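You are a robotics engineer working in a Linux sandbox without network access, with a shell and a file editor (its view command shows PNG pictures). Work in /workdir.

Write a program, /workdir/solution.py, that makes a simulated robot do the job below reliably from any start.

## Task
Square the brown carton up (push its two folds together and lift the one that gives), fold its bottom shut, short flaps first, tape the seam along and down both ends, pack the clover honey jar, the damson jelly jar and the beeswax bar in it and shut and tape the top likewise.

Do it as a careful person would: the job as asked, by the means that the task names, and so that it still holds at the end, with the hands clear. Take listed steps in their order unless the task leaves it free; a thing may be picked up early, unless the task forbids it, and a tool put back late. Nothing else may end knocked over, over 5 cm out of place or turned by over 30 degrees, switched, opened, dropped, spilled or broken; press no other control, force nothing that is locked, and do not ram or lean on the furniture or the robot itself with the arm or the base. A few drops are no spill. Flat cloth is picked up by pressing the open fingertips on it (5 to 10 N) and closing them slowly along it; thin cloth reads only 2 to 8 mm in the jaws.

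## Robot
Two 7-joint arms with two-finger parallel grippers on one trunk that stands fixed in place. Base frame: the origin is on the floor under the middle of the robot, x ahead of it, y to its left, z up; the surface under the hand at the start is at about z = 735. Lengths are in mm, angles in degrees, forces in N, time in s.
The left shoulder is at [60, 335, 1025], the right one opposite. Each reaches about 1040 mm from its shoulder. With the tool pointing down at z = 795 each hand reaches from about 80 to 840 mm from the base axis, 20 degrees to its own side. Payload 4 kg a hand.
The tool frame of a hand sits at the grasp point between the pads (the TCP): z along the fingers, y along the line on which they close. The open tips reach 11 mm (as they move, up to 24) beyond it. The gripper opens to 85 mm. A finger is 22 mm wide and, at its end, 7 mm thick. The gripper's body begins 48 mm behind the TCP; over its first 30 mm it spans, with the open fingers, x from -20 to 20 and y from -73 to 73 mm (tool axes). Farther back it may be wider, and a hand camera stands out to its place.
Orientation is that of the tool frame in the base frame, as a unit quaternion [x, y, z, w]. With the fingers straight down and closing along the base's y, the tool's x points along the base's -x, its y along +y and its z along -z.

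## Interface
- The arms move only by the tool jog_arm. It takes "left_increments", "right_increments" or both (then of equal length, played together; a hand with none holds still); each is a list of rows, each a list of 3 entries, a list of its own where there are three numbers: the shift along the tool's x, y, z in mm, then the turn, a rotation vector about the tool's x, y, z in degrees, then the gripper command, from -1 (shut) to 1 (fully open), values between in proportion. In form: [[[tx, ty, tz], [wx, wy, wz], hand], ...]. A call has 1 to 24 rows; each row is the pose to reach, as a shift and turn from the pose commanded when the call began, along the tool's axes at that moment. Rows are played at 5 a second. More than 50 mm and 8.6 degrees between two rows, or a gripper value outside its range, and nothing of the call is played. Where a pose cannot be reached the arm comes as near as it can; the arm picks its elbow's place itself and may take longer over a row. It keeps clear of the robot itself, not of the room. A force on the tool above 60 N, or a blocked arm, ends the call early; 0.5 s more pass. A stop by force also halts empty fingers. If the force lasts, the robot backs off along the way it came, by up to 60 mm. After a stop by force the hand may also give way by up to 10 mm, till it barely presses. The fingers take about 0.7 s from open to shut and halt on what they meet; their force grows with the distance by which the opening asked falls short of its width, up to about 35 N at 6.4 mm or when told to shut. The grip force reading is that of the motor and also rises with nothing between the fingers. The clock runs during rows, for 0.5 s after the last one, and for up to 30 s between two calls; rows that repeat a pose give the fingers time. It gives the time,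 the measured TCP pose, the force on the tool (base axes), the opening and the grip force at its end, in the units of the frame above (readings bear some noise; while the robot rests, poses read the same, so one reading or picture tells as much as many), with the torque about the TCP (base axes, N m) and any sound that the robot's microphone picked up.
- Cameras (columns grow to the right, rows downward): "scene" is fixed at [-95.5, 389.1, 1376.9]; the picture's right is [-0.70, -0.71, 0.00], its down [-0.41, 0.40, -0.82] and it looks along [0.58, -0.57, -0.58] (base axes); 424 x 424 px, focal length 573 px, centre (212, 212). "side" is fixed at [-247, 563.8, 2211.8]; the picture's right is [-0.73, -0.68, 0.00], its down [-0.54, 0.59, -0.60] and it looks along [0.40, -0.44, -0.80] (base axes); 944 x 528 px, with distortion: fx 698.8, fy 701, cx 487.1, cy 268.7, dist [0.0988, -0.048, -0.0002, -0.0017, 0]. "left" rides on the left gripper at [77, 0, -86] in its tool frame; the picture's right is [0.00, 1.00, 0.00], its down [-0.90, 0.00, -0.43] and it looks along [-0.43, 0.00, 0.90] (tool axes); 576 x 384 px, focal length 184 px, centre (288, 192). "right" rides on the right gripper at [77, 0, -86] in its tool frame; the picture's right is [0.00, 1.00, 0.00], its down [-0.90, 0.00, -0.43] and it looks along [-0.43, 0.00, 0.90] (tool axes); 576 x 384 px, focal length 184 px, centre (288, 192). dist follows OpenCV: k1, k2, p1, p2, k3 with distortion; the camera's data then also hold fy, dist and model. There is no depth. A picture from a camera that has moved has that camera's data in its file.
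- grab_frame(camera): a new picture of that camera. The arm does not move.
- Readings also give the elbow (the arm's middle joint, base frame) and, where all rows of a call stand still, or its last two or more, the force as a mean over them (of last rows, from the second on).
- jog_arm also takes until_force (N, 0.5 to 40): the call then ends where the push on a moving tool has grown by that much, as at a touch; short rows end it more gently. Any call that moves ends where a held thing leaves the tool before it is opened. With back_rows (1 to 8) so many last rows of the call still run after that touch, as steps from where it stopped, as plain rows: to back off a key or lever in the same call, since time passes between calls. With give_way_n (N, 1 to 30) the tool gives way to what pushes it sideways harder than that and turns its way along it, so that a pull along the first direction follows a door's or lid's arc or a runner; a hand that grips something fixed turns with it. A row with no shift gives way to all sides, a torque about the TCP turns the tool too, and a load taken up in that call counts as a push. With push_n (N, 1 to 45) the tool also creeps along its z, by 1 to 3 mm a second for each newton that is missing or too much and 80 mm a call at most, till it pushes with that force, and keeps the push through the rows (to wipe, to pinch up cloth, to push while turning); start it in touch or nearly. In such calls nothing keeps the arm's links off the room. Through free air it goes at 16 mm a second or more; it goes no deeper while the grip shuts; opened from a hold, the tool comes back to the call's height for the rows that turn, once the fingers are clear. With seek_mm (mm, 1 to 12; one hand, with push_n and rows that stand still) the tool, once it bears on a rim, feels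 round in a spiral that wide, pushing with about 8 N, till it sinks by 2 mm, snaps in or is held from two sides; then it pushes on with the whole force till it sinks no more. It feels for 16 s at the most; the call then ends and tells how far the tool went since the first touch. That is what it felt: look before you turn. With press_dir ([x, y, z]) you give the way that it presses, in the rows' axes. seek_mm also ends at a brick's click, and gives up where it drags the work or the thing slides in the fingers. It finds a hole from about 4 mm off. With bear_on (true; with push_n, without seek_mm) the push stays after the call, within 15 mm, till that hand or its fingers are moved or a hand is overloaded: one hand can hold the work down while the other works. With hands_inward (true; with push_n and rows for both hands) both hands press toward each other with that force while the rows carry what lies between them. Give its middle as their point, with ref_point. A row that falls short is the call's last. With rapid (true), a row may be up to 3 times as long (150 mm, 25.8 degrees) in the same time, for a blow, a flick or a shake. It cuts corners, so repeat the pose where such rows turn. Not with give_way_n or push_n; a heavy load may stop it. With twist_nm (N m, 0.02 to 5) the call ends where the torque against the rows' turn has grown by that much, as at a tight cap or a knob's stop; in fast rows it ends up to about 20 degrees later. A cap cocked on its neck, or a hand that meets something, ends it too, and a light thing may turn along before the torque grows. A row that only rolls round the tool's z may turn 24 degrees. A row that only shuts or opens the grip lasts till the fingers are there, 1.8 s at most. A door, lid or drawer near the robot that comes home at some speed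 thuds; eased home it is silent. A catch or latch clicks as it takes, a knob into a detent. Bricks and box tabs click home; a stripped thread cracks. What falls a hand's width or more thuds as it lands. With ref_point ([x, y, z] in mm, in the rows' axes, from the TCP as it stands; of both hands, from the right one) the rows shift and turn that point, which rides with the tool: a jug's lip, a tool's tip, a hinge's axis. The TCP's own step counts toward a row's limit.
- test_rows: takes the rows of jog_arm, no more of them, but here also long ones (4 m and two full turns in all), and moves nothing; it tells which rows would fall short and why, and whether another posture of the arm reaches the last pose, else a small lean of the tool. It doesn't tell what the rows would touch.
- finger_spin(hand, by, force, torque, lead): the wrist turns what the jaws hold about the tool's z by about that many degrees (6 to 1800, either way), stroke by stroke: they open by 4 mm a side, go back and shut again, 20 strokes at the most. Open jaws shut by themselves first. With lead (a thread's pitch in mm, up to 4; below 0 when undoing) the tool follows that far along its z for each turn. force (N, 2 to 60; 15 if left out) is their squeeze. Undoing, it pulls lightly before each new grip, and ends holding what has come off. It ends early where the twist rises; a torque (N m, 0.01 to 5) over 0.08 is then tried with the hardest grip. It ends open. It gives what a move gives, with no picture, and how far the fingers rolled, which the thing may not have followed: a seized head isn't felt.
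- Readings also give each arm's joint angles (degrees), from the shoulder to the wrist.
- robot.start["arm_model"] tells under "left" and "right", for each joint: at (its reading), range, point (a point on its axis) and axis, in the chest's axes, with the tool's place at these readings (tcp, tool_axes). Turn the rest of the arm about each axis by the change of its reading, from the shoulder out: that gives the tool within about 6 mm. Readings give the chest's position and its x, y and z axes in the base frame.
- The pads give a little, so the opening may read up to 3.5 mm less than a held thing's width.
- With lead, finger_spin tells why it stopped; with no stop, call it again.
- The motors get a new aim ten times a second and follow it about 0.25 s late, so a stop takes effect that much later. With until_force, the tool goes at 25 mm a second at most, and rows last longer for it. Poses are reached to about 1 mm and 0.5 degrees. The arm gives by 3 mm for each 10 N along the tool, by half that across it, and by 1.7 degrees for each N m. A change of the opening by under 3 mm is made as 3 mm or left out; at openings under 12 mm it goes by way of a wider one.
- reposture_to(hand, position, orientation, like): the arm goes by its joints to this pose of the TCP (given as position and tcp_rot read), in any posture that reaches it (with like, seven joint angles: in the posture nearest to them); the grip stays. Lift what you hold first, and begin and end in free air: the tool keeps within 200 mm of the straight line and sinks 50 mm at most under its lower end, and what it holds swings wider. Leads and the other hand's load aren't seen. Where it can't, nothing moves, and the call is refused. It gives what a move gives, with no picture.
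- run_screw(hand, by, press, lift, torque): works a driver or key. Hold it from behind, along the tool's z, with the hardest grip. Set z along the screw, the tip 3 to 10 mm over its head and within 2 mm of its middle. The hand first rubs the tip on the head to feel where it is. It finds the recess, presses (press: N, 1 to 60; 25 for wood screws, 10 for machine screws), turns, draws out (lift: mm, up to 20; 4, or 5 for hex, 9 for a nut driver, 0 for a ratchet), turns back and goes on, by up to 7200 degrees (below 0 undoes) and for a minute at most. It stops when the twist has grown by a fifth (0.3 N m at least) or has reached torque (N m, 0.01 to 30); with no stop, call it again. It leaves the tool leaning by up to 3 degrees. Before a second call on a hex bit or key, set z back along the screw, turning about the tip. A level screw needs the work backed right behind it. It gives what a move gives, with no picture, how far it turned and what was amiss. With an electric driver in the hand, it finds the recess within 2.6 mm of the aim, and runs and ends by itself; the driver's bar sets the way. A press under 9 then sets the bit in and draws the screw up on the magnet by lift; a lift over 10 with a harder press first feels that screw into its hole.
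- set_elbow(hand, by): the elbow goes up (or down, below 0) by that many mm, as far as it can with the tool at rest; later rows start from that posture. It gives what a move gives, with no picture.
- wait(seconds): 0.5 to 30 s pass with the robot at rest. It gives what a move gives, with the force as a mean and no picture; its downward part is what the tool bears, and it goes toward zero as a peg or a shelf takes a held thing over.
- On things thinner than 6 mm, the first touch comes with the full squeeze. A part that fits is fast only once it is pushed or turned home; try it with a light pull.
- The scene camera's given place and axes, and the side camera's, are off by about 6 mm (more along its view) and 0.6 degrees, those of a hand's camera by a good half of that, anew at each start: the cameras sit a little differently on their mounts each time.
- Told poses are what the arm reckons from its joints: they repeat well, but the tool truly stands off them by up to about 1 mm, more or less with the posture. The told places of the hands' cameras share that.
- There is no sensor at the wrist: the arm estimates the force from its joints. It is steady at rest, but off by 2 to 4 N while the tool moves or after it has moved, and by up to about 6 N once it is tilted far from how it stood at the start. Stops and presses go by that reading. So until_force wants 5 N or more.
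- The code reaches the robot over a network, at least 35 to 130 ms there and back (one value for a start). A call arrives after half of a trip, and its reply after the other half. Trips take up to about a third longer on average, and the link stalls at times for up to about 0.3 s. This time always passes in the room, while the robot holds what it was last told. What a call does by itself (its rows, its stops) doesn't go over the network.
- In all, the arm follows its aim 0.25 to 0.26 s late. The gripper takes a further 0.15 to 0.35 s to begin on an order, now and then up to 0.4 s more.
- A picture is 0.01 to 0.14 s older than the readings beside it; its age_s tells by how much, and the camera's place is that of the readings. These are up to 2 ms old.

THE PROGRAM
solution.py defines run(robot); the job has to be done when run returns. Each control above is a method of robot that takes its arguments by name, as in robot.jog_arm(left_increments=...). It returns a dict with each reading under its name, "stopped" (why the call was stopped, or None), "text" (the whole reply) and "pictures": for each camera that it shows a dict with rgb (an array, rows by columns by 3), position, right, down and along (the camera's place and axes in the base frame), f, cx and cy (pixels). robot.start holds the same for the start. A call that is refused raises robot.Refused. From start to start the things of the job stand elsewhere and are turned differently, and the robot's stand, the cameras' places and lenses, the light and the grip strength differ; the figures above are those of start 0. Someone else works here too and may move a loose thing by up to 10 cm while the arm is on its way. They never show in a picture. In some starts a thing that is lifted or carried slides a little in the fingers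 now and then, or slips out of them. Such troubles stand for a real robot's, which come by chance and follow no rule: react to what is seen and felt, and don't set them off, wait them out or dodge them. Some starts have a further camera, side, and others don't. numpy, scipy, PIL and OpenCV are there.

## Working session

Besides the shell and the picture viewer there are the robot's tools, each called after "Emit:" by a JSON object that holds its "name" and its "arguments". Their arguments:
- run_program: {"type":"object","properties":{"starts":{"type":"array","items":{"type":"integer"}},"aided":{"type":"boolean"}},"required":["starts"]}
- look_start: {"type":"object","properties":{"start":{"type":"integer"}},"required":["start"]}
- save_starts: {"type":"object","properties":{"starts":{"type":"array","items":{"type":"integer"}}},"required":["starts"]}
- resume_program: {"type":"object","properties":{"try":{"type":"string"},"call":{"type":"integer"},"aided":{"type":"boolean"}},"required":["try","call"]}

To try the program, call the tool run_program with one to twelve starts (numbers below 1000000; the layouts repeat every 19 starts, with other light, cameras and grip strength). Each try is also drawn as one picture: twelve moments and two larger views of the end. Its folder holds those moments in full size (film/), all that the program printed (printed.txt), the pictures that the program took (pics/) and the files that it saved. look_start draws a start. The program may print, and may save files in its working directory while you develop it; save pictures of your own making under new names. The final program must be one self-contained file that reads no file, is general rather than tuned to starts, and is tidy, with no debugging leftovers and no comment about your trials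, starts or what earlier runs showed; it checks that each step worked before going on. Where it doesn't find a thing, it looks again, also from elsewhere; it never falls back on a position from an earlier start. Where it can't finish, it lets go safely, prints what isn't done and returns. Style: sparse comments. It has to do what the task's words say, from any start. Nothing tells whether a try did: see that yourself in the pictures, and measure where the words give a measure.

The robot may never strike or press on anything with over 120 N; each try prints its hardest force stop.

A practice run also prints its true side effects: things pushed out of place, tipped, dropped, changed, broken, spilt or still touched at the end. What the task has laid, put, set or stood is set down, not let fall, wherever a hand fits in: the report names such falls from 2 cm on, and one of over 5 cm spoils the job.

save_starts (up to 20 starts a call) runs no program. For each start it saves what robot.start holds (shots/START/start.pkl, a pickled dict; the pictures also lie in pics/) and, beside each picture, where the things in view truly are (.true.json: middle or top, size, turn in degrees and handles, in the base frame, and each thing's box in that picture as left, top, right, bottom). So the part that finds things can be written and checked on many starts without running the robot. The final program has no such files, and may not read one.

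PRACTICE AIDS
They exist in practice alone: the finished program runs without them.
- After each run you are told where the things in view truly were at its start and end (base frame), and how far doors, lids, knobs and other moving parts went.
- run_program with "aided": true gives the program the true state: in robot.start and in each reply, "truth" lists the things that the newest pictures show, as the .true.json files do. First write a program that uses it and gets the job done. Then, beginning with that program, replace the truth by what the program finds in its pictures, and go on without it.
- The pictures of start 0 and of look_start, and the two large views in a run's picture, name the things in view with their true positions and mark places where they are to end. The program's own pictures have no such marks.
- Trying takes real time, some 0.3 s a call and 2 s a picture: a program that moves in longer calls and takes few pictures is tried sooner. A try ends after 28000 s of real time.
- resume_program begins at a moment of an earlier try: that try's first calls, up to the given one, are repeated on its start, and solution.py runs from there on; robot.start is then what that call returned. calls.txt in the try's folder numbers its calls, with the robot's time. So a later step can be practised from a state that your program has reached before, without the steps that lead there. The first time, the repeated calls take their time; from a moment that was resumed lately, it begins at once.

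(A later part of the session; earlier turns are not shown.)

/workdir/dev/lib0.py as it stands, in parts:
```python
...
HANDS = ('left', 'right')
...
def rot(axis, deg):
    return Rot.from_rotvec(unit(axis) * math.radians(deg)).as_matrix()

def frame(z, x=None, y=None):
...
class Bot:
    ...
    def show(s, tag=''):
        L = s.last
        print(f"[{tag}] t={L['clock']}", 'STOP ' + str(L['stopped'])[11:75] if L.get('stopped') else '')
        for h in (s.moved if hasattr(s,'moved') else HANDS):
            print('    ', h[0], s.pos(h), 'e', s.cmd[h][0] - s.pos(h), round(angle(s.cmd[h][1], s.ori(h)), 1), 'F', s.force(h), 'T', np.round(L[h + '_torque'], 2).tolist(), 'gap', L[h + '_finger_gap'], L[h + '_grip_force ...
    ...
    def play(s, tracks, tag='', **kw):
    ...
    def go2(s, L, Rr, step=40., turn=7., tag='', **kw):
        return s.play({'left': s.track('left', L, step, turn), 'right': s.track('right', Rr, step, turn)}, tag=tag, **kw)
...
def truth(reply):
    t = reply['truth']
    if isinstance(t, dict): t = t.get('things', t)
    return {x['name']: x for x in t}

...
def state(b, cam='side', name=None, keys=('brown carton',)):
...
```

```bash
cd /workdir; ls; ls dev runs; cat dev/lib0.py
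```

```text
dev
pics
runs
shots
solution.py
start0
v
dev:
e1.py
e10.py
e2.py
e2b.py
e3.py
e3b.py
e4.py
e5.py
e6.py
e7.py
e8.py
e9.py
kin.py
kinlib.py
lib0.py
mk.sh
mont.py
t1.py
t2.py
t3.py
vt.py

runs:
002_start7
003_start7
004_start7
005_start7
006_start7
007_start7
008_start7
009_start7
010_start7
011_start7
012_start7
013_start7
import math, json, pickle
import numpy as np
import cv2
from scipy.spatial.transform import Rotation as Rot, Slerp

np.set_printoptions(precision=1, suppress=True, linewidth=200)
HANDS = ('left', 'right')
X, Y, Z = np.eye(3)

def unit(v):
    v = np.asarray(v, float)
    return v / np.linalg.norm(v)

def rot(axis, deg):
    return Rot.from_rotvec(unit(axis) * math.radians(deg)).as_matrix()

def frame(z, x=None, y=None):
    z = unit(z)
    if x is not None:
        x = unit(np.asarray(x, float) - z * np.dot(x, z))
        y = np.cross(z, x)
    else:
        y = unit(np.asarray(y, float) - z * np.dot(y, z))
        x = np.cross(y, z)
    return np.column_stack([x, y, z])

DOWN = frame(-Z, x=-X)

def angle(Ra, Rb):
    return math.degrees(Rot.from_matrix(Ra.T @ Rb).magnitude())

class Bot:
    def __init__(s, robot):
        s.r = robot
        s.last = robot.start
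        s.cmd = {}
        s.grip = {}
        s.n = 0
        s.verbose = True
        for h in HANDS:
            s.sync(h)
            s.grip[h] = float(np.clip(s.last[h + '_finger_gap'] / 42.5 - 1, -1, 1))
    def pos(s, h): return np.array(s.last[h + '_position'], float)
    def ori(s, h): return Rot.from_quat(s.last[h + '_tcp_rot']).as_matrix()
    def force(s, h): return np.array(s.last[h + '_force'], float)
    def gap(s, h): return s.last[h + '_finger_gap']
    def sync(s, h): s.cmd[h] = (s.pos(h), s.ori(h))
    def show(s, tag=''):
        L = s.last
        print(f"[{tag}] t={L['clock']}", 'STOP ' + str(L['stopped'])[11:75] if L.get('stopped') else '')
        for h in (s.moved if hasattr(s,'moved') else HANDS):
            print('    ', h[0], s.pos(h), 'e', s.cmd[h][0] - s.pos(h), round(angle(s.cmd[h][1], s.ori(h)), 1), 'F', s.force(h), 'T', np.round(L[h + '_torque'], 2).tolist(), 'gap', L[h + '_finger_gap'], L[h + '_grip_force'], 'q', np.round(L[h + '_joint angles']).astype(int).tolist())
    def rows(s, h, poses):
        p0, R0 = s.cmd[h]
        return [[(R0.T @ (p - p0)).tolist(), np.degrees(Rot.from_matrix(R0.T @ R).as_rotvec()).tolist(), float(g)] for p, R, g in poses]
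    def play(s, tracks, tag='', **kw):
        n = max(len(t) for t in tracks.values()); s.moved = list(tracks)
        tracks = {h: list(t) + [t[-1]] * (n - len(t)) for h, t in tracks.items()}
        k = -(-n // 24); per = -(-n // k)
        for i in range(0, n, per):
            args = {h + '_increments': s.rows(h, t[i:i + per]) for h, t in tracks.items()}
            s.last = s.r.jog_arm(**args, **kw)
            for h, t in tracks.items():
                p, R, g = t[i:i + per][-1]
                s.cmd[h] = (np.array(p, float), R); s.grip[h] = g
            if s.last['stopped'] or 'push_n' in kw or 'give_way_n' in kw:
                for h in tracks: s.sync(h)
            extra = [l for l in s.last['text'].split('\n') if not l.startswith(('clock','left_','right_','chest','left joints','right joints'))]
            extra = [l[:90] for l in extra if not l.startswith(('stops so far', 'stopped in row'))]
            if extra: print('    NOTE', extra)
            for h in tracks:
                if h + ' hand out of reach' in s.last['text'] and np.linalg.norm(s.cmd[h][0]-s.pos(h))+3*angle(s.cmd[h][1],s.ori(h))>10: s.sync(h)
            if s.last['stopped']: break
        if s.verbose: s.show(tag)
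        return s.last['stopped']
    def line(s, a, b, g, step=40., turn=7., n=None):
        if n is None:
            n = max(1, math.ceil(np.linalg.norm(b[0] - a[0]) / step), math.ceil(angle(a[1], b[1]) / turn))
        w = Rot.from_matrix(a[1].T @ b[1]).as_rotvec()
        return [(a[0] + (b[0] - a[0]) * k / n, a[1] @ Rot.from_rotvec(w * k / n).as_matrix(), g) for k in range(1, n + 1)]
    def track(s, h, ways, step=40., turn=7.):
        cur, g, out = s.cmd[h], s.grip[h], []
        for w in ways:
            w = tuple(w) + (None,) * (3 - len(w))
            p = cur[0] if w[0] is None else np.array(w[0], float)
            R = cur[1] if w[1] is None else w[1]
            g = g if w[2] is None else w[2]
            out += s.line(cur, (p, R), g, step, turn)
            cur = (p, R)
        return out
    def go(s, h, *ways, step=40., turn=7., tag='', **kw):
        return s.play({h: s.track(h, ways, step, turn)}, tag=tag, **kw)
    def go2(s, L, Rr, step=40., turn=7., tag='', **kw):
        return s.play({'left': s.track('left', L, step, turn), 'right': s.track('right', Rr, step, turn)}, tag=tag, **kw)
    def snap(s, cam, name=None):
        r = s.r.grab_frame(camera=cam)
        p = r['pictures'][cam]
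        s.shot = r
        if name:
            cv2.imwrite(f'{name}.png', p['rgb'][:, :, ::-1])
            pickle.dump(dict(pic=p, truth=r.get('truth'), last={k: v for k, v in s.last.items() if k != 'pictures'}), open(f'{name}.pkl', 'wb'))
        return p

def gcmd(mm): return mm / 42.5 - 1

def truth(reply):
    t = reply['truth']
    if isinstance(t, dict): t = t.get('things', t)
    return {x['name']: x for x in t}

def lookat(target, cam, up_hint):
    """tool pose whose camera sits at cam and looks at target; up_hint = picture's up"""
    a = unit(np.asarray(target, float) - cam)
    d = -unit(np.asarray(up_hint, float) - a * np.dot(up_hint, a))
    Rc = np.column_stack([np.cross(d, a), d, a])
    Ct = np.column_stack([[0, 1, 0], unit([-0.903, 0, -0.43]), unit([-0.43, 0, 0.903])])
    R = Rc @ Ct.T
    return np.asarray(cam, float) - R @ np.array([77., 0, -86]), R

def state(b, cam='side', name=None, keys=('brown carton',)):
    b.snap(cam, name)
    T = truth(b.shot)
    out = []
    for k, t in T.items():
        if k.startswith('brown carton') and 'now' in t: out.append(''.join(w[0] for w in k.split()[2:]) + f"={t['now']}")
    for k in keys:
        if k in T: out.append(f"| {k.split()[-1]} {T[k].get('centre', T[k].get('top'))} yaw {T[k]['yaw']} tilt {T[k].get('tilt')}")
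    for k in T:
        if 'tape' in k and 'gun' not in k: out.append('| ' + str(T[k]))
    print('  STATE', name or '', ' '.join(out))
    return T

def repost(b, h, p, R, like=None, tag='repost'):
    kw = {} if like is None else dict(like=[float(x) for x in like])
    b.last = b.r.reposture_to(hand=h, position=[float(x) for x in p], orientation=Rot.from_matrix(R).as_quat().tolist(), **kw)
    b.cmd[h] = (np.array(p, float), R); b.moved = [h]
    if b.last['stopped']: b.sync(h)
    if b.verbose: b.show(tag)

ROLLER = np.array([141., -50., 0.])
def gunR(t, n, phi):
    """gun axes for travel t, direction to the surface n, at angle phi in the gun's plane"""
    c, s_ = math.cos(math.radians(phi)), math.sin(math.radians(phi))
    return np.column_stack([n * c + t * s_, n * s_ - t * c, np.cross(t, n)])

def reach(gap):
    return 24.3 - 54 * (1 - math.sqrt(1 - ((gap / 2 - 5) / 57.15) ** 2))
```

```bash
cd /workdir/dev; cat e3.py e3b.py e8.py e10.py; cat kinlib.py; cat vt.py; cat mont.py; cat mk.sh
```

```text
def run(robot):
    b = Bot(robot); b.verbose=False
    def tip(p, R): return p - R[:,2]*24
    T = truth(robot.start)
    for trial,(tl,tr,hl,hr,lift) in enumerate([(10,10,0.3,7,'right'),(0,0,.5,.5,'left'),(0,0,.5,.5,'right')]):
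        c = np.array(T['brown carton']['centre']); c[2] = 735
        u = rot(Z, T['brown carton']['yaw']) @ X
        v = np.cross(Z, u)
        def P(a, bb, z): return c + a*u + bb*v + z*Z
        RL = rot(v,-tl) @ frame(-Z, x=-v); RR = rot(v,tr) @ frame(-Z, x=-v)
        b.go2([(tip(P(-122,0,60),RL), RL, -1)], [(tip(P(272,0,60),RR), RR, -1)], tag='above')
        b.go2([(tip(P(-122,0,6),RL),)], [(tip(P(272,0,6),RR),)])
        for h,hh in (('left',hl),('right',hr)):
            b.go(h, (b.cmd[h][0]-Z*12,), until_force=5, step=2, tag='touch')
            print(h, b.pos(h), RL[:,2], RR[:,2])
            b.go(h, (b.pos(h)+[0,0,hh],))
        b.go('left', (b.cmd['left'][0]+u*5,), step=4)
        b.go('right', (b.cmd['right'][0]-u*30,), until_force=8, step=3, tag='push')
        for k in range(6):
            b.go2([(b.cmd['left'][0]+u*2.5,)], [(b.cmd['right'][0]-u*2.5,)], step=1)
            print(trial, b.pos('left'), b.pos('right'), b.force('left'), b.force('right'))
            T=state(b,'scene')
            if abs(b.force('right')[1])>38 or T['brown carton left wall']['now']>4: break
        for k in range(3):
            b.go(lift, (b.cmd[lift][0]+Z*5,), step=1)
            print(trial, 'lift', b.pos('left'), b.pos('right'), b.force('left'), b.force('right'))
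            T=state(b,'scene',f't{trial}_{k}')
        if T['brown carton left wall']['now']>4: return
        b.go(lift, (b.cmd[lift][0]-Z*15,), step=3)
        b.go2([(b.pos('left')-u*8,),(b.pos('left')-u*8+Z*50,)], [(b.pos('right')+u*8,),(b.pos('right')+u*8+Z*50,)], step=10)
        T=state(b,'scene')
def run(robot):
    b = Bot(robot); b.verbose=True
    u=-Y; v=X
    pl,RL=b.cmd['left']; pr,RR=b.cmd['right']
    # resumed under load: the commanded pose lies ahead of the measured one
    b.cmd['left']=(pl+u*7.5,RL); b.cmd['right']=(pr-u*10,RR)
    tl=pl+RL[:,2]*24; tr=pr+RR[:,2]*24
    def arc(th,pre): 
        a,a0=math.radians(th),math.radians(7.9)
        return tr + u*(150*(math.cos(a)-math.cos(a0))-pre) + Z*150*(math.sin(a)-math.sin(a0))
    def L(t,pre):
        R=rot(v,-t)@frame(-Z,x=-v); return (tl+u*pre+Z*(t-10)*.06-R[:,2]*24,R,-1)
    def seg(a,c,p0,p1,t0,t1):
        n=8
        b.play({'left':[L(t0+(t1-t0)*k/n,(p0+(p1-p0)*k/n)*.75) for k in range(1,n+1)],
                'right':[(arc(a+(c-a)*k/n,p0+(p1-p0)*k/n)-RR[:,2]*24,RR,-1) for k in range(1,n+1)]},tag=f'arc{c}')
        state(b,'scene',f'arc{c}')
    seg(7.9,20,10,5,10,10); seg(20,40,5,3,10,25); seg(40,65,3,3,25,42); seg(65,88,3,3,42,42)
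    def off():
        b.go('right', (b.cmd['right'][0]+u*70,), step=5)
        state(b,'scene')
        robot.wait(seconds=5)
        state(b,'scene','rel')
    off()
def carry(h,c,a,gap,off=0.,dz=0.,sx=.4,sz=.4):
    s=1 if h=='left' else -1
    z=unit([sx,-s*math.sqrt(1-sx*sx-sz*sz),-sz]); y=-s*unit([sz,0,sx])
    R=rot(Y,a)@frame(z,y=y)
    return (c+Z*dz+s*Y*(113.5+off+11*abs(R[1,0]))-R[:,2]*reach(gap),R,gcmd(gap))
def run(robot):
    b = Bot(robot)
    c=np.array([410,-157,813.])
    b.go2([carry('left',c,0,0,dz=-30)],[carry('right',c,0,0,dz=40)],step=8,turn=4,tag='slide')
    state(b,'scene','s0')
    b.play({h:[carry(h,c,0,85*k/8,dz=dz*(1-k/8)) for k in range(1,9)] for h,dz in (('left',-30),('right',40))},tag='open')
    state(b,'scene','s1')
    b.go2([carry('left',c,0,85,-6)],[carry('right',c,0,85,-6)],step=1.5,tag='squeeze')
    state(b,'scene','s2')
    def cc(a): return c+Z*(10+127*math.sin(math.radians(min(a*1.5,90)))*.75-30*max(0,a-60)/30)
    for a0 in (0,45):
        b.play({h:[carry(h,cc(a),a,85,-6) for a in np.linspace(a0,a0+45,12)] for h in HANDS},tag='turn')
        state(b,'scene',f't{a0}')
def hold(h,c,wyaw,th,off,tilt=35,gap=85):
    s=1 if h=='left' else -1
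    w=rot(Z,wyaw)@X; n=np.cross(Z,w)
    e=-w*math.cos(math.radians(th))+n*math.sin(math.radians(th))
    z=-s*n*math.cos(math.radians(tilt))-Z*math.sin(math.radians(tilt))
    R=frame(z,x=Z)
    return (c+s*(110*e+n*(3.5+off+11*math.sin(math.radians(tilt))))-z*reach(gap),R,gcmd(gap))
def geom(T):
    l,r=T['brown carton left wall'],T['brown carton right wall']
    cl,cr=np.array(l['centre']),np.array(r['centre'])
    th=l['now']; return (cl+cr)/2, T['brown carton']['yaw']+th, th
def run(robot):
    b = Bot(robot); b.verbose=False
    T=truth(robot.start)
    for mx in (110,130):
        c,wy,th=geom(T); print(c,wy,th)
        b.go2([hold('left',c,wy,th,25),hold('left',c,wy,th,3)],[hold('right',c,wy,th,25),hold('right',c,wy,th,3)],step=20)
        b.go2([hold('left',c,wy,th,-4)],[hold('right',c,wy,th,-4)],step=2); b.show('sq')
        b.play({h:[hold(h,c,wy*(1-k),th+(mx-th)*k,-4) for k in np.linspace(0,1,16)] for h in HANDS}); b.show('over')
        state(b,'scene',f'o{mx}')
        b.play({h:[hold(h,c,0,mx+(90-mx)*k,-4) for k in np.linspace(0,1,10)] for h in HANDS})
        state(b,'scene')
        b.go2([hold('left',c,0,90,40)],[hold('right',c,0,90,40)],step=4)
        T=state(b,'scene',f'r{mx}')
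def skew(a): return np.array([[0,-a[2],a[1]],[a[2],0,-a[0]],[-a[1],a[0],0.]])
class Arm:
    def __init__(s, start, h):
        m = start['arm_model'][h]
        o = np.array(start['chest position']); A = np.array(start['chest axes']).T
        s.q0 = np.array(m['at']); s.lim = np.array(m['range'])
        s.pt = np.array(m['point']) @ A.T + o
        ax = np.array(m['axis']) @ A.T; s.ax = ax/np.linalg.norm(ax,axis=1)[:,None]
        s.K = [skew(a) for a in s.ax]; s.K2=[k@k for k in s.K]
        s.p = A @ np.array(m['tcp']) + o
        s.R = Rot.from_matrix(A @ np.array(m['tool_axes']).T).as_matrix()
    def fk(s, q):
        R = np.eye(3); t = np.zeros(3); pts = []; axs = []
        for i, d in enumerate(np.radians(np.asarray(q) - s.q0)):
            pts.append(R @ s.pt[i] + t); axs.append(R @ s.ax[i])
            Ri = np.eye(3) + math.sin(d) * s.K[i] + (1 - math.cos(d)) * s.K2[i]
            t = t + R @ (s.pt[i] - Ri @ s.pt[i]); R = R @ Ri
        return R @ s.p + t, R @ s.R, np.array(pts), np.array(axs)
    def ik(s, p, R, q, it=60, pref=None, margin=2):
        q = np.array(q, float)
        for k in range(it):
            pc, Rc, pts, axs = s.fk(q)
            e = np.r_[(p - pc) / 300, Rot.from_matrix(R @ Rc.T).as_rotvec()]
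            if np.linalg.norm(e) < 1e-3 and (pref is None or k>20): break
            J = np.vstack([np.cross(axs, pc - pts).T / 300, axs.T])
            free=np.ones(7)
            for _ in range(3):
                Jf=J*free
                Ji = Jf.T @ np.linalg.inv(Jf @ Jf.T + 1e-3 * np.eye(6))
                dq = Ji @ e
                if pref is not None and k<it-8: dq += free*((np.eye(7) - Ji @ Jf) @ (np.radians(pref - q) * .15*free))
                dq = np.degrees(dq); dq *= min(1, 20 / (np.abs(dq).max() + 1e-9))
                bad=((q+dq<s.lim[:,0]+margin)&(q<=s.lim[:,0]+margin+1e-6))|((q+dq>s.lim[:,1]-margin)&(q>=s.lim[:,1]-margin-1e-6))
                if not (bad&(free>0)).any(): break
                free[bad]=0
            q = np.clip(q + dq, s.lim[:, 0] + margin, s.lim[:, 1] - margin)
        pc, Rc, pts, axs = s.fk(q)
        return q, np.linalg.norm(p - pc) + 5 * math.degrees(Rot.from_matrix(R @ Rc.T).magnitude())
    def all_ik(s, p, R, n=30, seed=0):
        rng=np.random.default_rng(seed); out=[]
        for i in range(n):
            q=s.q0 if i==0 else rng.uniform(s.lim[:,0]*.7,s.lim[:,1]*.7)
            q,e=s.ik(p,R,q)
            if e<2: out.append(q)
        return out
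import numpy as np, cv2, pickle, json
from lib0 import *
def project(pic, P):
    d = np.asarray(P, float) - pic['position']
    x, y, z = d @ pic['right'], d @ pic['down'], d @ pic['along']
    x, y = x / z, y / z
    if 'dist' in pic:
        k1,k2,p1,p2,k3 = pic['dist']; r2 = x*x+y*y; f = 1+k1*r2+k2*r2**2+k3*r2**3
        x, y = x*f+2*p1*x*y+p2*(r2+2*x*x), y*f+p1*(r2+2*y*y)+2*p2*x*y
    return np.stack([pic['cx'] + pic['f'] * x, pic['cy'] + pic.get('fy', pic['f']) * y], -1) - 0.5
def ray(pic, uv):
    uv = np.asarray(uv, float) + .5
    return pic['along'] + ((uv[..., :1] - pic['cx']) / pic['f']) * pic['right'] + ((uv[..., 1:] - pic['cy']) / pic['f']) * pic['down']
def rect(pic, o, ux, uy, xr, yr, res=0.5, grid=20):
    xs = np.arange(xr[0], xr[1], res); ys = np.arange(yr[1], yr[0], -res)
    P = np.asarray(o,float) + xs[None, :, None] * ux + ys[:, None, None] * uy
    uv = project(pic, P).astype(np.float32)
    im = cv2.remap(np.ascontiguousarray(pic['rgb'][:, :, ::-1]), uv[..., 0], uv[..., 1], cv2.INTER_CUBIC)
    if grid:
        for x in range(int(np.ceil(xr[0]/grid))*grid, int(xr[1]), grid):
            cv2.putText(im, str(x), (int((x-xr[0])/res)-10, 10), 0, .35, (0,255,255), 1)
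            for y in range(int(np.ceil(yr[0]/grid))*grid, int(yr[1]), grid):
                cv2.circle(im, (int((x-xr[0])/res), int((yr[1]-y)/res)), 1, (0,255,0), -1)
        for y in range(int(np.ceil(yr[0]/grid))*grid, int(yr[1]), grid):
            cv2.putText(im, str(y), (0, int((yr[1]-y)/res)+4), 0, .35, (0,255,255), 1)
    return im
def load(p): return pickle.load(open(p,'rb'))
import sys, glob, cv2, numpy as np, os
run = sorted(glob.glob('/workdir/runs/*'))[-1] if sys.argv[1]=='-' else glob.glob('/workdir/runs/'+sys.argv[1]+'*')[0]
cols=int(sys.argv[2]); w=int(sys.argv[3])
fs=[]
for a in sys.argv[4:]: fs+=sorted(glob.glob(f'{run}/{a}.png'), key=(lambda f: f) if '/' in a else os.path.getmtime)
ims=[]
for f in fs:
    im=cv2.imread(f)
    if im.shape[1]==944: im=im[40:460,250:720]
    im=cv2.resize(im,(w,int(im.shape[0]*w/im.shape[1])),interpolation=cv2.INTER_CUBIC if w>im.shape[1] else cv2.INTER_AREA)
    cv2.putText(im,os.path.basename(f)[:-4],(4,16),0,.55,(0,255,255),2); ims.append(im)
rows=[]
for i in range(0,len(ims),cols):
    r=ims[i:i+cols]; h=max(x.shape[0] for x in r)
    r=[np.pad(x,((0,h-x.shape[0]),(0,0),(0,0))) for x in r]; r+= [np.zeros_like(r[0])]*(cols-len(r))
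    rows.append(np.hstack(r))
cv2.imwrite('/workdir/v/a.png',np.vstack(rows)); print(run,len(ims))
#!/bin/bash
cd /workdir/dev; cat "$@" > /workdir/solution.py
```

```bash
cd /workdir; ls runs/012_start7 runs/013_start7 runs/012_start7/film; cat runs/012_start7/calls.txt | tail -20 | cut -c1-200; cat shots/7/pics/000_side.true.json 2>/dev/null | head -c 3500
```

```text
runs/012_start7:
calls.txt
d0.pkl
d0.png
d1.pkl
d1.png
d2.pkl
d2.png
film
film.png
pics
printed.txt
solution.py

runs/012_start7/film:
00_36s.png
01_41s.png
02_41s.png
03_48s.png
04_52s.png
05_55s.png
06_55s.png
07_59s.png
08_70s.png
09_70s.png
10_70s.png
11_70s.png

runs/013_start7:
calls.txt
film
film.png
o110.pkl
o110.png
o130.pkl
o130.png
pics
printed.txt
r110.pkl
r110.png
r130.pkl
r130.png
solution.py
32 34.1 s grab_frame
33 36.3 s jog_arm
34 36.4 s grab_frame
35 41.2 s jog_arm
36 41.4 s grab_frame
37 43.6 s jog_arm
38 43.7 s grab_frame
39 45.1 s jog_arm
40 45.3 s grab_frame
41 48.3 s jog_arm
42 48.4 s grab_frame
43 51.4 s jog_arm
44 51.6 s grab_frame
45 53.2 s jog_arm
46 55.0 s jog_arm
47 55.1 s grab_frame
48 59.3 s jog_arm
49 59.5 s grab_frame
50 70.1 s wait
51 70.2 s grab_frame
{"time_s": 0.0, "things": [{"name": "brown carton", "centre": [412.0, -151.0, 737.0], "size": [220.0, 101.0, 4.0], "yaw": -90.0, "tilt": 0, "foot_top_z": [735.0, 738.0]}, {"name": "clover honey jar", "centre": [482.0, 173.0, 768.0], "size": [54.0, 54.0, 66.0], "yaw": -95.0, "tilt": 0, "foot_top_z": [735.0, 801.0], "box": [616, 286, 655, 329]}, {"name": "brown carton inside", "top": [367.0, -151.0, 813.0], "size": [208.0, 138.0], "yaw": -90.0}, {"name": "damson jelly jar", "centre": [558.0, 68.0, 768.0], "size": [54.0, 54.0, 66.0], "yaw": 1.0, "tilt": 0, "foot_top_z": [735.0, 801.0], "box": [572, 335, 611, 380]}, {"name":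 "beeswax bar", "centre": [346.0, 61.0, 747.0], "size": [85.0, 42.0, 24.0], "yaw": 84.0, "tilt": 0, "foot_top_z": [735.0, 759.0], "box": [529, 248, 577, 275]}, {"name": "brown carton back top flap", "centre": [500.0, -302.0, 746.0], "handles": [[529.0, -302.0, 746.0]], "moves": "turns", "axis": [0.01, 1.0, 0.0], "pivot": [461.0, -302.0, 746.0], "now": 0.0, "shut_open": [90.0, 0.0], "box": [302, 339, 434, 405]}, {"name": "brown carton back wall", "centre": [411.0, -301.0, 746.0], "moves": "turns", "axis": [-1.0, 0.01, 0.0], "pivot": [410.0, -411.0, 744.0], "now": 178.0, "shut_open": [90.0, 0.0], "box": [300, 290, 431, 362]}, {"name": "brown carton back bottom flap", "centre": [322.0, -300.0, 746.0], "handles": [[292.0, -336.0, 746.0]], "moves": "turns", "axis": [-0.01, -1.0, 0.0], "pivot": [360.0, -301.0, 746.0], "now": 0.0, "shut_open": [90.0, 0.0], "box": [303, 257, 422, 308]}, {"name": "brown carton front top flap", "centre": [501.0, -152.0, 737.0], "handles": [[531.0, -152.0, 737.0]], "moves": "turns", "axis": [-0.01, -1.0, 0.0], "pivot": [463.0, -152.0, 737.0], "now": 0.0, "shut_open": [90.0, 0.0], "box": [396, 341, 522, 390]}, {"name": "brown carton left top flap", "centre": [497.0, -117.0, 743.0], "handles": [[527.0, -117.0, 743.0]], "moves": "turns", "axis": [0.01, 1.0, -0.03], "pivot": [459.0, -117.0, 743.0], "now": 0.0, "shut_open": [90.0, 0.0], "box": [432, 324, 521, 378]}, {"name": "brown carton left wall", "centre": [412.0, -116.0, 743.0], "moves": "turns", "axis": [-1.0, 0.01, 0.0], "pivot": [412.0, -191.0, 744.0], "now": 2.0, "shut_open": [90.0, 0.0], "box": [424, 280, 513, 338]}, {"name": "red tape gun", "centre": [444.0, -513.0, 764.0], "size": [307.0, 125.0, 58.0], "yaw": 5.0, "tilt": 0, "foot_top_z": [735.0, 793.0], "handles": [[352.0, -538.0, 764.0]],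 "box": [181, 281, 281, 468]}, {"name": "brown carton front bottom flap", "centre": [323.0, -150.0, 737.0], "handles": [[294.0, -115.0, 737.0]], "moves": "turns", "axis": [0.01, 1.0, 0.0], "pivot": [361.0, -151.0, 737.0], "now": 0.0, "shut_open": [90.0, 0.0], "box": [418, 248, 492, 291]}, {"name": "brown carton left bottom flap", "centre": [327.0, -115.0, 743.0], "handles": [[297.0, -139.0, 744.0]], "moves": "turns", "axis": [-0.01, -1.0, 0.03], "pivot": [366.0, -116.0, 743.0], "now": 0.0, "shut_open": [90.0, 0.0], "box": [421, 248, 501, 291]}, {"name": "carton leaflet", "centre": [759.0, -200.0, 868.0], "size": [420.0, 193.0, 265.0], "yaw": -90.0, "tilt": 0, "foot_top_z": [735.0, 1000.0], "box": [266, 432, 649, 540]}]}
```

View /workdir/start0/pics/000_side.png

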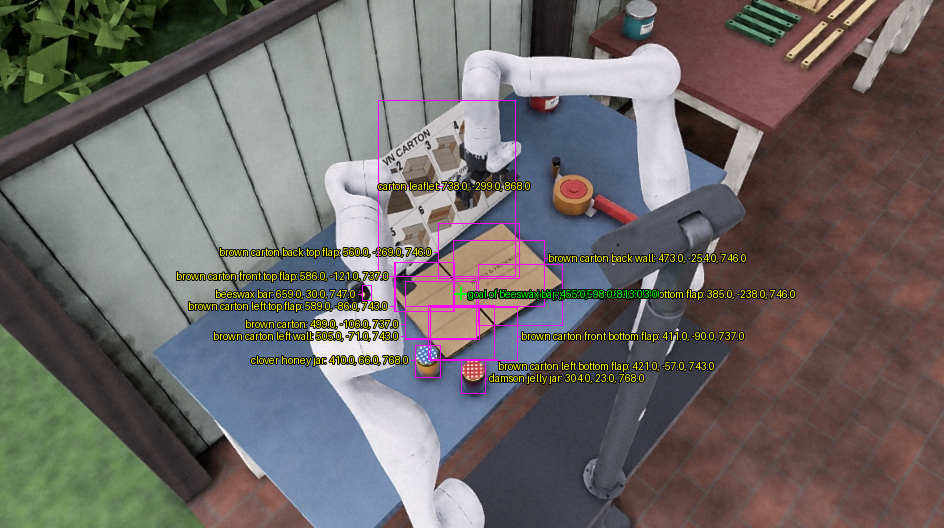

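```bash
cd /workdir/dev; python mont.py 012 3 420 d0 d1 d2 film/11_70s; cat ../runs/013_start7/printed.txt | cut -c1-250
```

```text
/workdir/runs/012_start7 4
[ 404.5 -155.   861. ] -17.299999999999997 63.7
[sq] t=74.1 
     l [391.8 -30.6 867.1] e [-0.1 -1.6  0.2] 0.2 F [-3.7  8.7 -1.4] T [-0.47, -0.13, 0.44] gap 85.1 0.3 q [-20, 63, -59, 110, -12, 25, 100]
     r [ 418.4 -280.8  867. ] e [-1.1  3.   0.3] 0.6 F [ 1.3 -5.3 -1.6] T [0.09, 0.39, 0.36] gap 85.5 1.0 q [-76, 66, -68, 125, 7, 26, 91]
[over] t=77.9 
     l [442.5 -36.5 866.9] e [-0.4 -0.3  0.4] 0.2 F [-4.9  4.1 -1.1] T [-0.42, -0.39, 0.6] gap 85.1 0.2 q [-22, 63, -61, 115, -17, 7, 96]
     r [ 366.5 -273.1  867.6] e [ 0.4 -0.1 -0.3] 0.3 F [-0.3 -0.7 -1.5] T [0.23, 0.51, 0.12] gap 85.1 0.0 q [-75, 68, -69, 121, 11, 43, 97]
  STATE o110 rw=51.6 lw=51.6 rbf=1.4 lbf=0.0 ltf=-0.0 rtf=0.0 bw=128.4 bbf=0.0 fbf=0.1 ftf=0.7 btf=-0.6 | carton [334.0, -124.0, 861.0] yaw -76.0 tilt 90
  STATE  rw=50.9 lw=50.9 lbf=0.0 rbf=1.4 rtf=0.0 ltf=-0.0 bw=129.1 bbf=0.0 fbf=0.1 btf=-0.6 ftf=0.7 | carton [331.0, -132.0, 861.0] yaw -69.0 tilt 90
  STATE r110 rw=50.9 lw=50.9 lbf=0.0 rbf=1.4 rtf=0.0 ltf=-0.0 bw=129.1 bbf=0.0 fbf=0.1 ftf=0.7 btf=-0.6 | carton [331.0, -132.0, 861.0] yaw -69.0 tilt 90
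[ 403.5 -155.   861. ] -18.1 50.9
[sq] t=86.7 
     l [369.3 -38.8 866.9] e [-0.6  0.6  0.4] 0.4 F [-3.4  6.4  0.1] T [-0.38, -0.2, 0.63] gap 85.1 0.1 q [-19, 62, -60, 113, -13, 22, 101]
     r [ 438.  -271.5  867.1] e [ 0.3 -0.3  0.2] 0.3 F [ 0.1 -1.2 -1.7] T [0.15, 0.31, 0.22] gap 85.1 0.0 q [-73, 66, -67, 124, 7, 25, 89]
[over] t=90.6 
     l [475.5 -56.4 867.1] e [-1.3  0.5  0.2] 0.3 F [-5.9  5.2  0.2] T [-0.4, -0.46, 0.64] gap 85.1 0.0 q [-17, 63, -59, 107, -18, 12, 94]
     r [ 332.5 -253.9  867.5] e [ 0.3 -0.2 -0.2] 0.5 F [ 0.7 -1.9  0.1] T [0.23, 0.47, 0.16] gap 85.1 0.0 q [-76, 66, -69, 129, 12, 37, 95]
  STATE o130 lw=47.8 rw=47.8 bw=132.2 lbf=0.0 rbf=1.4 bbf=0.0 fbf=0.1 rtf=0.0 ltf=-0.0 ftf=0.6 btf=-0.6 | carton [330.0, -133.0, 861.0] yaw -66.0 tilt 90
  STATE  lw=47.8 rw=47.8 lbf=0.0 rbf=1.4 rtf=0.0 ltf=-0.0 bw=132.2 fbf=0.1 bbf=0.0 ftf=0.6 btf=-0.6 | carton [330.0, -133.0, 861.0] yaw -66.0 tilt 90
  STATE r130 lw=47.8 rw=47.8 lbf=0.0 rbf=1.4 ltf=-0.0 rtf=0.0 bw=132.2 fbf=0.1 bbf=0.0 ftf=0.6 btf=-0.6 | carton [330.0, -133.0, 861.0] yaw -66.0 tilt 90
```

View /workdir/v/a.png

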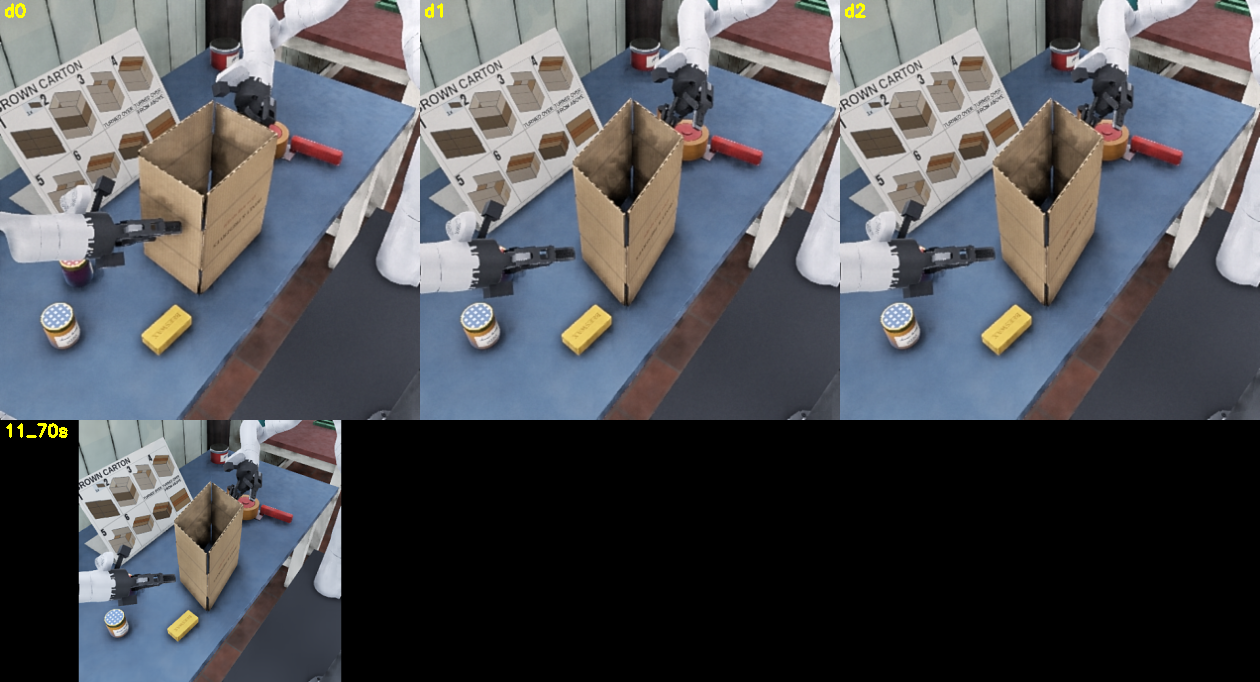

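```bash
cd /workdir/dev; cat > e11.py <<'E'
def geom(T):
    l,r=T['brown carton left wall'],T['brown carton right wall']
    cl,cr=np.array(l['centre']),np.array(r['centre'])
    th=l['now']; return (cl+cr)/2, T['brown carton']['yaw']+th, th
def pinch(h,c,wyaw,th,z,g):
    s=1 if h=='left' else -1
    w=rot(Z,wyaw)@X; n=np.cross(Z,w)
    e=-w*math.cos(math.radians(th))+n*math.sin(math.radians(th))
    p=c+s*110*e; p[2]=z
    return (p,frame(-Z,x=-w),g)
def run(robot):
    b = Bot(robot); b.verbose=False
    T=truth(robot.start)
    c,wy,th=geom(T); print(c,wy,th)
    b.go2([(b.cmd['left'][0]+[0,40,180],)],[(b.cmd['right'][0]+[0,-40,180],)])
    for mx in (110,125,140):
        c,wy,th=geom(T); print(c,wy,th)
        b.go2([pinch('left',c,wy,th,1040,0),pinch('left',c,wy,th,975,0)],[pinch('right',c,wy,th,1040,0),pinch('right',c,wy,th,975,0)],step=20)
        b.play({h:[pinch(h,c,wy,th,975,-1)]*4 for h in HANDS}); b.show('grip')
        state(b,'scene',f'g{mx}')
        b.play({h:[pinch(h,c,wy*(1-k),th+(mx-th)*k,975,-1) for k in np.linspace(0,1,16)] for h in HANDS}); b.show('over')
        state(b,'scene',f'o{mx}')
        b.play({h:[pinch(h,c,0,mx+(90-mx)*k,975,-1) for k in np.linspace(0,1,10)] for h in HANDS})
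        state(b,'scene')
        b.play({h:[pinch(h,c,0,90,975,0)]*4+[pinch(h,c,0,90,z,0) for z in (1000,1020,1040)] for h in HANDS})
        robot.wait(seconds=2)
        T=state(b,'scene',f'r{mx}')
E
./mk.sh lib0.py e11.py
```

```text
(no output)
```

Emit:
{"name": "resume_program", "arguments": {"try": "012_start7", "call": 51, "aided": true}}

```text
start 7: the program ran to its end; ended at 124 s after 31 calls; force stops 0; side effects: none; picture: runs/014_start7/film.png
truly, at the start (base frame, mm): brown carton middle [412.0, -151.0, 737.0], turned -90.0 degrees; clover honey jar middle [482.0, 173.0, 768.0], turned -95.0 degrees; brown carton inside top [367.0, -151.0, 813.0], turned -90.0 degrees; damson jelly jar middle [558.0, 68.0, 768.0], turned 1.0 degrees; beeswax bar middle [346.0, 61.0, 747.0], turned 84.0 degrees; brown carton back top flap middle [500.0, -302.0, 746.0], turned to 0.0 degrees (shut 90.0, open 0.0); brown carton back wall middle [411.0, -301.0, 746.0], turned to 178.0 degrees (shut 90.0, open 0.0); brown carton back bottom flap middle [322.0, -300.0, 746.0], turned to 0.0 degrees (shut 90.0, open 0.0); brown carton front top flap middle [501.0, -152.0, 737.0], turned to 0.0 degrees (shut 90.0, open 0.0); brown carton left top flap middle [497.0, -117.0, 743.0], turned to 0.0 degrees (shut 90.0, open 0.0); brown carton left wall middle [412.0, -116.0, 743.0], turned to 2.0 degrees (shut 90.0, open 0.0); red tape gun middle [444.0, -513.0, 764.0], turned 5.0 degrees; brown carton front bottom flap middle [323.0, -150.0, 737.0], turned to 0.0 degrees (shut 90.0, open 0.0); brown carton left bottom flap middle [327.0, -115.0, 743.0], turned to 0.0 degrees (shut 90.0, open 0.0); carton leaflet middle [759.0, -200.0, 868.0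], turned -90.0 degrees
truly, at the end (base frame, mm): brown carton middle [334.0, -155.0, 861.0], turned -89.0 degrees; clover honey jar middle [482.0, 173.0, 768.0], turned -95.0 degrees; brown carton inside top [411.0, -154.0, 906.0], turned -89.0 degrees; damson jelly jar middle [558.0, 68.0, 768.0], turned 1.0 degrees; beeswax bar middle [340.0, 59.0, 747.0], turned 85.0 degrees; brown carton right bottom flap middle [413.0, -266.0, 946.0], turned to 0.8 degrees (shut 90.0, open 0.0); brown carton left bottom flap middle [409.0, -44.0, 946.0], turned to 0.9 degrees (shut 90.0, open 0.0); brown carton front bottom flap middle [334.0, -155.0, 950.0], turned to 0.1 degrees (shut 90.0, open 0.0); brown carton back bottom flap middle [488.0, -155.0, 950.0], turned to 0.0 degrees (shut 90.0, open 0.0); brown carton right wall middle [413.0, -267.0, 861.0], turned to 88.9 degrees (shut 90.0, open 0.0); brown carton left wall middle [409.0, -43.0, 861.0], turned to 88.9 degrees (shut 90.0, open 0.0); brown carton back wall middle [488.0, -155.0, 861.0], turned to 91.1 degrees (shut 90.0, open 0.0); brown carton right top flap middle [413.0, -267.0, 777.0], turned to 0.0 degrees (shut 90.0, open 0.0); brown carton left top flap middle [409.0, -43.0, 777.0], turned to -0.0 degrees (shut 90.0, open 0.0); brown carton front top flap middle [334.0, -155.0, 773.0], turned to 0.9 degrees (shut 90.0, open 0.0); brown carton back top flap middle [488.0, -155.0, 773.0], turned to -0.3 degrees (shut 90.0, open 0.0)
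truly, parts that move: brown carton back top flap turns from 90 (shut) to 0 (open) degrees: 0 at the start, -0.6 to 0.8 on the way, -0.3 at the end; brown carton back wall turns from 90 (shut) to 0 (open) degrees: 178 at the start, 45 to 178 on the way, 91.1 at the end; brown carton back bottom flap turns from 90 (shut) to 0 (open) degrees: 0 at the start, 0 to 0 on the way, 0 at the end; brown carton front top flap turns from 90 (shut) to 0 (open) degrees: 0 at the start, -0.2 to 1.5 on the way, 0.9 at the end; brown carton left top flap turns from 90 (shut) to 0 (open) degrees: 0 at the start, 0 to 0 on the way, -0 at the end; brown carton left wall turns from 90 (shut) to 0 (open) degrees: 2 at the start, 2 to 135 on the way, 88.9 at the end; brown carton front bottom flap turns from 90 (shut) to 0 (open) degrees: 0 at the start, 0 to 0.1 on the way, 0.1 at the end; brown carton left bottom flap turns from 90 (shut) to 0 (open) degrees: 0 at the start, 0 to 1.5 on the way, 0.9 at the end
lt 90
[ 405. -152.  861.] -14.400000000000006 69.6
[grip] t=96.1 
     l [393.8 -42.5 974.8] e [-0.3 -0.1  0.2] 0.4 F [-2.3  2.7  2.6] T [0.2, -0.27, -0.07] gap 3.7 21.6 q [16, 43, -61, 79, 37, 80, 117]
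     r [ 416.8 -262.5  974.7] e [-0.3  1.1  0.3] 0.4 F [ 1.4 -2.3 -0.6] T [-0.08, 0.36, 0.3] gap 3.7 21.1 q [-42, 42, -89, 105, 43, 79, 108]
  STATE g125 rbf=0.7 lbf=0.5 rw=68.8 lw=68.8 fbf=0.1 bbf=0.0 bw=111.2 rtf=0.0 ltf=-0.0 btf=0.8 ftf=1.4 | carton [331.0, -134.0, 861.0] yaw -83.0 tilt 90
[over] t=100.0 
     l [469.8 -60.8 974.7] e [-1.7 -1.1  0.3] 0.5 F [-2.4  4.1 -1.1] T [0.15, -0.37, -0.24] gap 3.7 22.1 q [20, 49, -56, 63, 39, 86, 112]
     r [ 341.9 -243.6  974.8] e [0.  1.5 0.2] 0.4 F [-1.4 -3.7  0.3] T [-0.11, -0.07, 0.14] gap 3.7 22.1 q [-46, 39, -100, 116, 40, 77, 112]
  STATE o125 rbf=0.6 lbf=1.0 bbf=0.0 fbf=0.1 rw=124.3 lw=124.3 bw=55.7 rtf=0.0 ltf=-0.0 ftf=0.9 btf=0.1 | carton [330.0, -150.0, 861.0] yaw -125.0 tilt 90
  STATE  rbf=1.0 lbf=0.9 rw=89.4 lw=89.4 fbf=0.1 bbf=0.0 bw=90.6 rtf=0.0 ltf=-0.0 ftf=1.1 btf=0.1 | carton [329.0, -152.0, 861.0] yaw -90.0 tilt 90
  STATE r125 rbf=1.0 lbf=0.4 fbf=0.1 bbf=0.0 rw=82.4 lw=82.4 bw=97.6 rtf=0.0 ltf=-0.0 ftf=1.1 btf=0.1 | carton [333.0, -150.0, 861.0] yaw -86.0 tilt 90
[ 409.5 -154.   861. ] -3.5999999999999943 82.4
[grip] t=112.1 
     l [401.6 -44.1 974.7] e [ 0.2 -0.2  0.3] 0.4 F [-1.8  2.3  1. ] T [0.06, -0.51, -0.05] gap 3.7 21.7 q [17, 42, -59, 78, 36, 79, 108]
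     r [ 417.3 -265.1  975. ] e [-0.1  1.4  0. ] 0.5 F [-0.3 -3.6 -1.9] T [0.12, 0.12, 0.26] gap 3.7 20.9 q [-42, 44, -92, 105, 45, 81, 117]
  STATE g140 rbf=0.8 lbf=0.5 rw=81.2 lw=81.3 fbf=0.1 bbf=0.0 bw=98.8 rtf=0.0 ltf=-0.0 ftf=1.1 btf=-0.0 | carton [334.0, -150.0, 862.0] yaw -85.0 tilt 90
[over] t=116.1 
     l [493.8 -80.7 974.4] e [-0.  -2.6  0.6] 1.1 F [-2.9  8.9  2.4] T [-0.18, -0.42, -0.49] gap 4.4 22.5 q [24, 52, -54, 54, 40, 90, 116]
     r [ 325.9 -227.5  975.1] e [-0.7  2.8 -0.1] 1.4 F [ 2.4 -6.8 -0.2] T [-0.07, 0.18, -0.26] gap 4.1 21.8 q [-44, 37, -100, 117, 38, 75, 108]
  STATE o140 rbf=1.5 lbf=1.5 fbf=0.1 bbf=0.0 rw=135.0 lw=135.0 bw=45.0 rtf=0.0 ltf=-0.0 ftf=1.1 btf=-0.3 | carton [335.0, -149.0, 861.0] yaw -138.0 tilt 90
  STATE  lbf=0.7 rbf=0.8 rw=89.0 lw=89.0 fbf=0.1 bbf=0.0 bw=91.0 rtf=0.0 ltf=-0.0 ftf=0.9 btf=-0.3 | carton [334.0, -154.0, 861.0] yaw -89.0 tilt 90
  STATE r140 rbf=0.8 lbf=0.9 fbf=0.1 bbf=0.0 rw=88.9 lw=88.9 bw=91.1 rtf=0.0 ltf=-0.0 ftf=0.9 btf=-0.3 | carton [334.0, -155.0, 861.0] yaw -89.0 tilt 90
```

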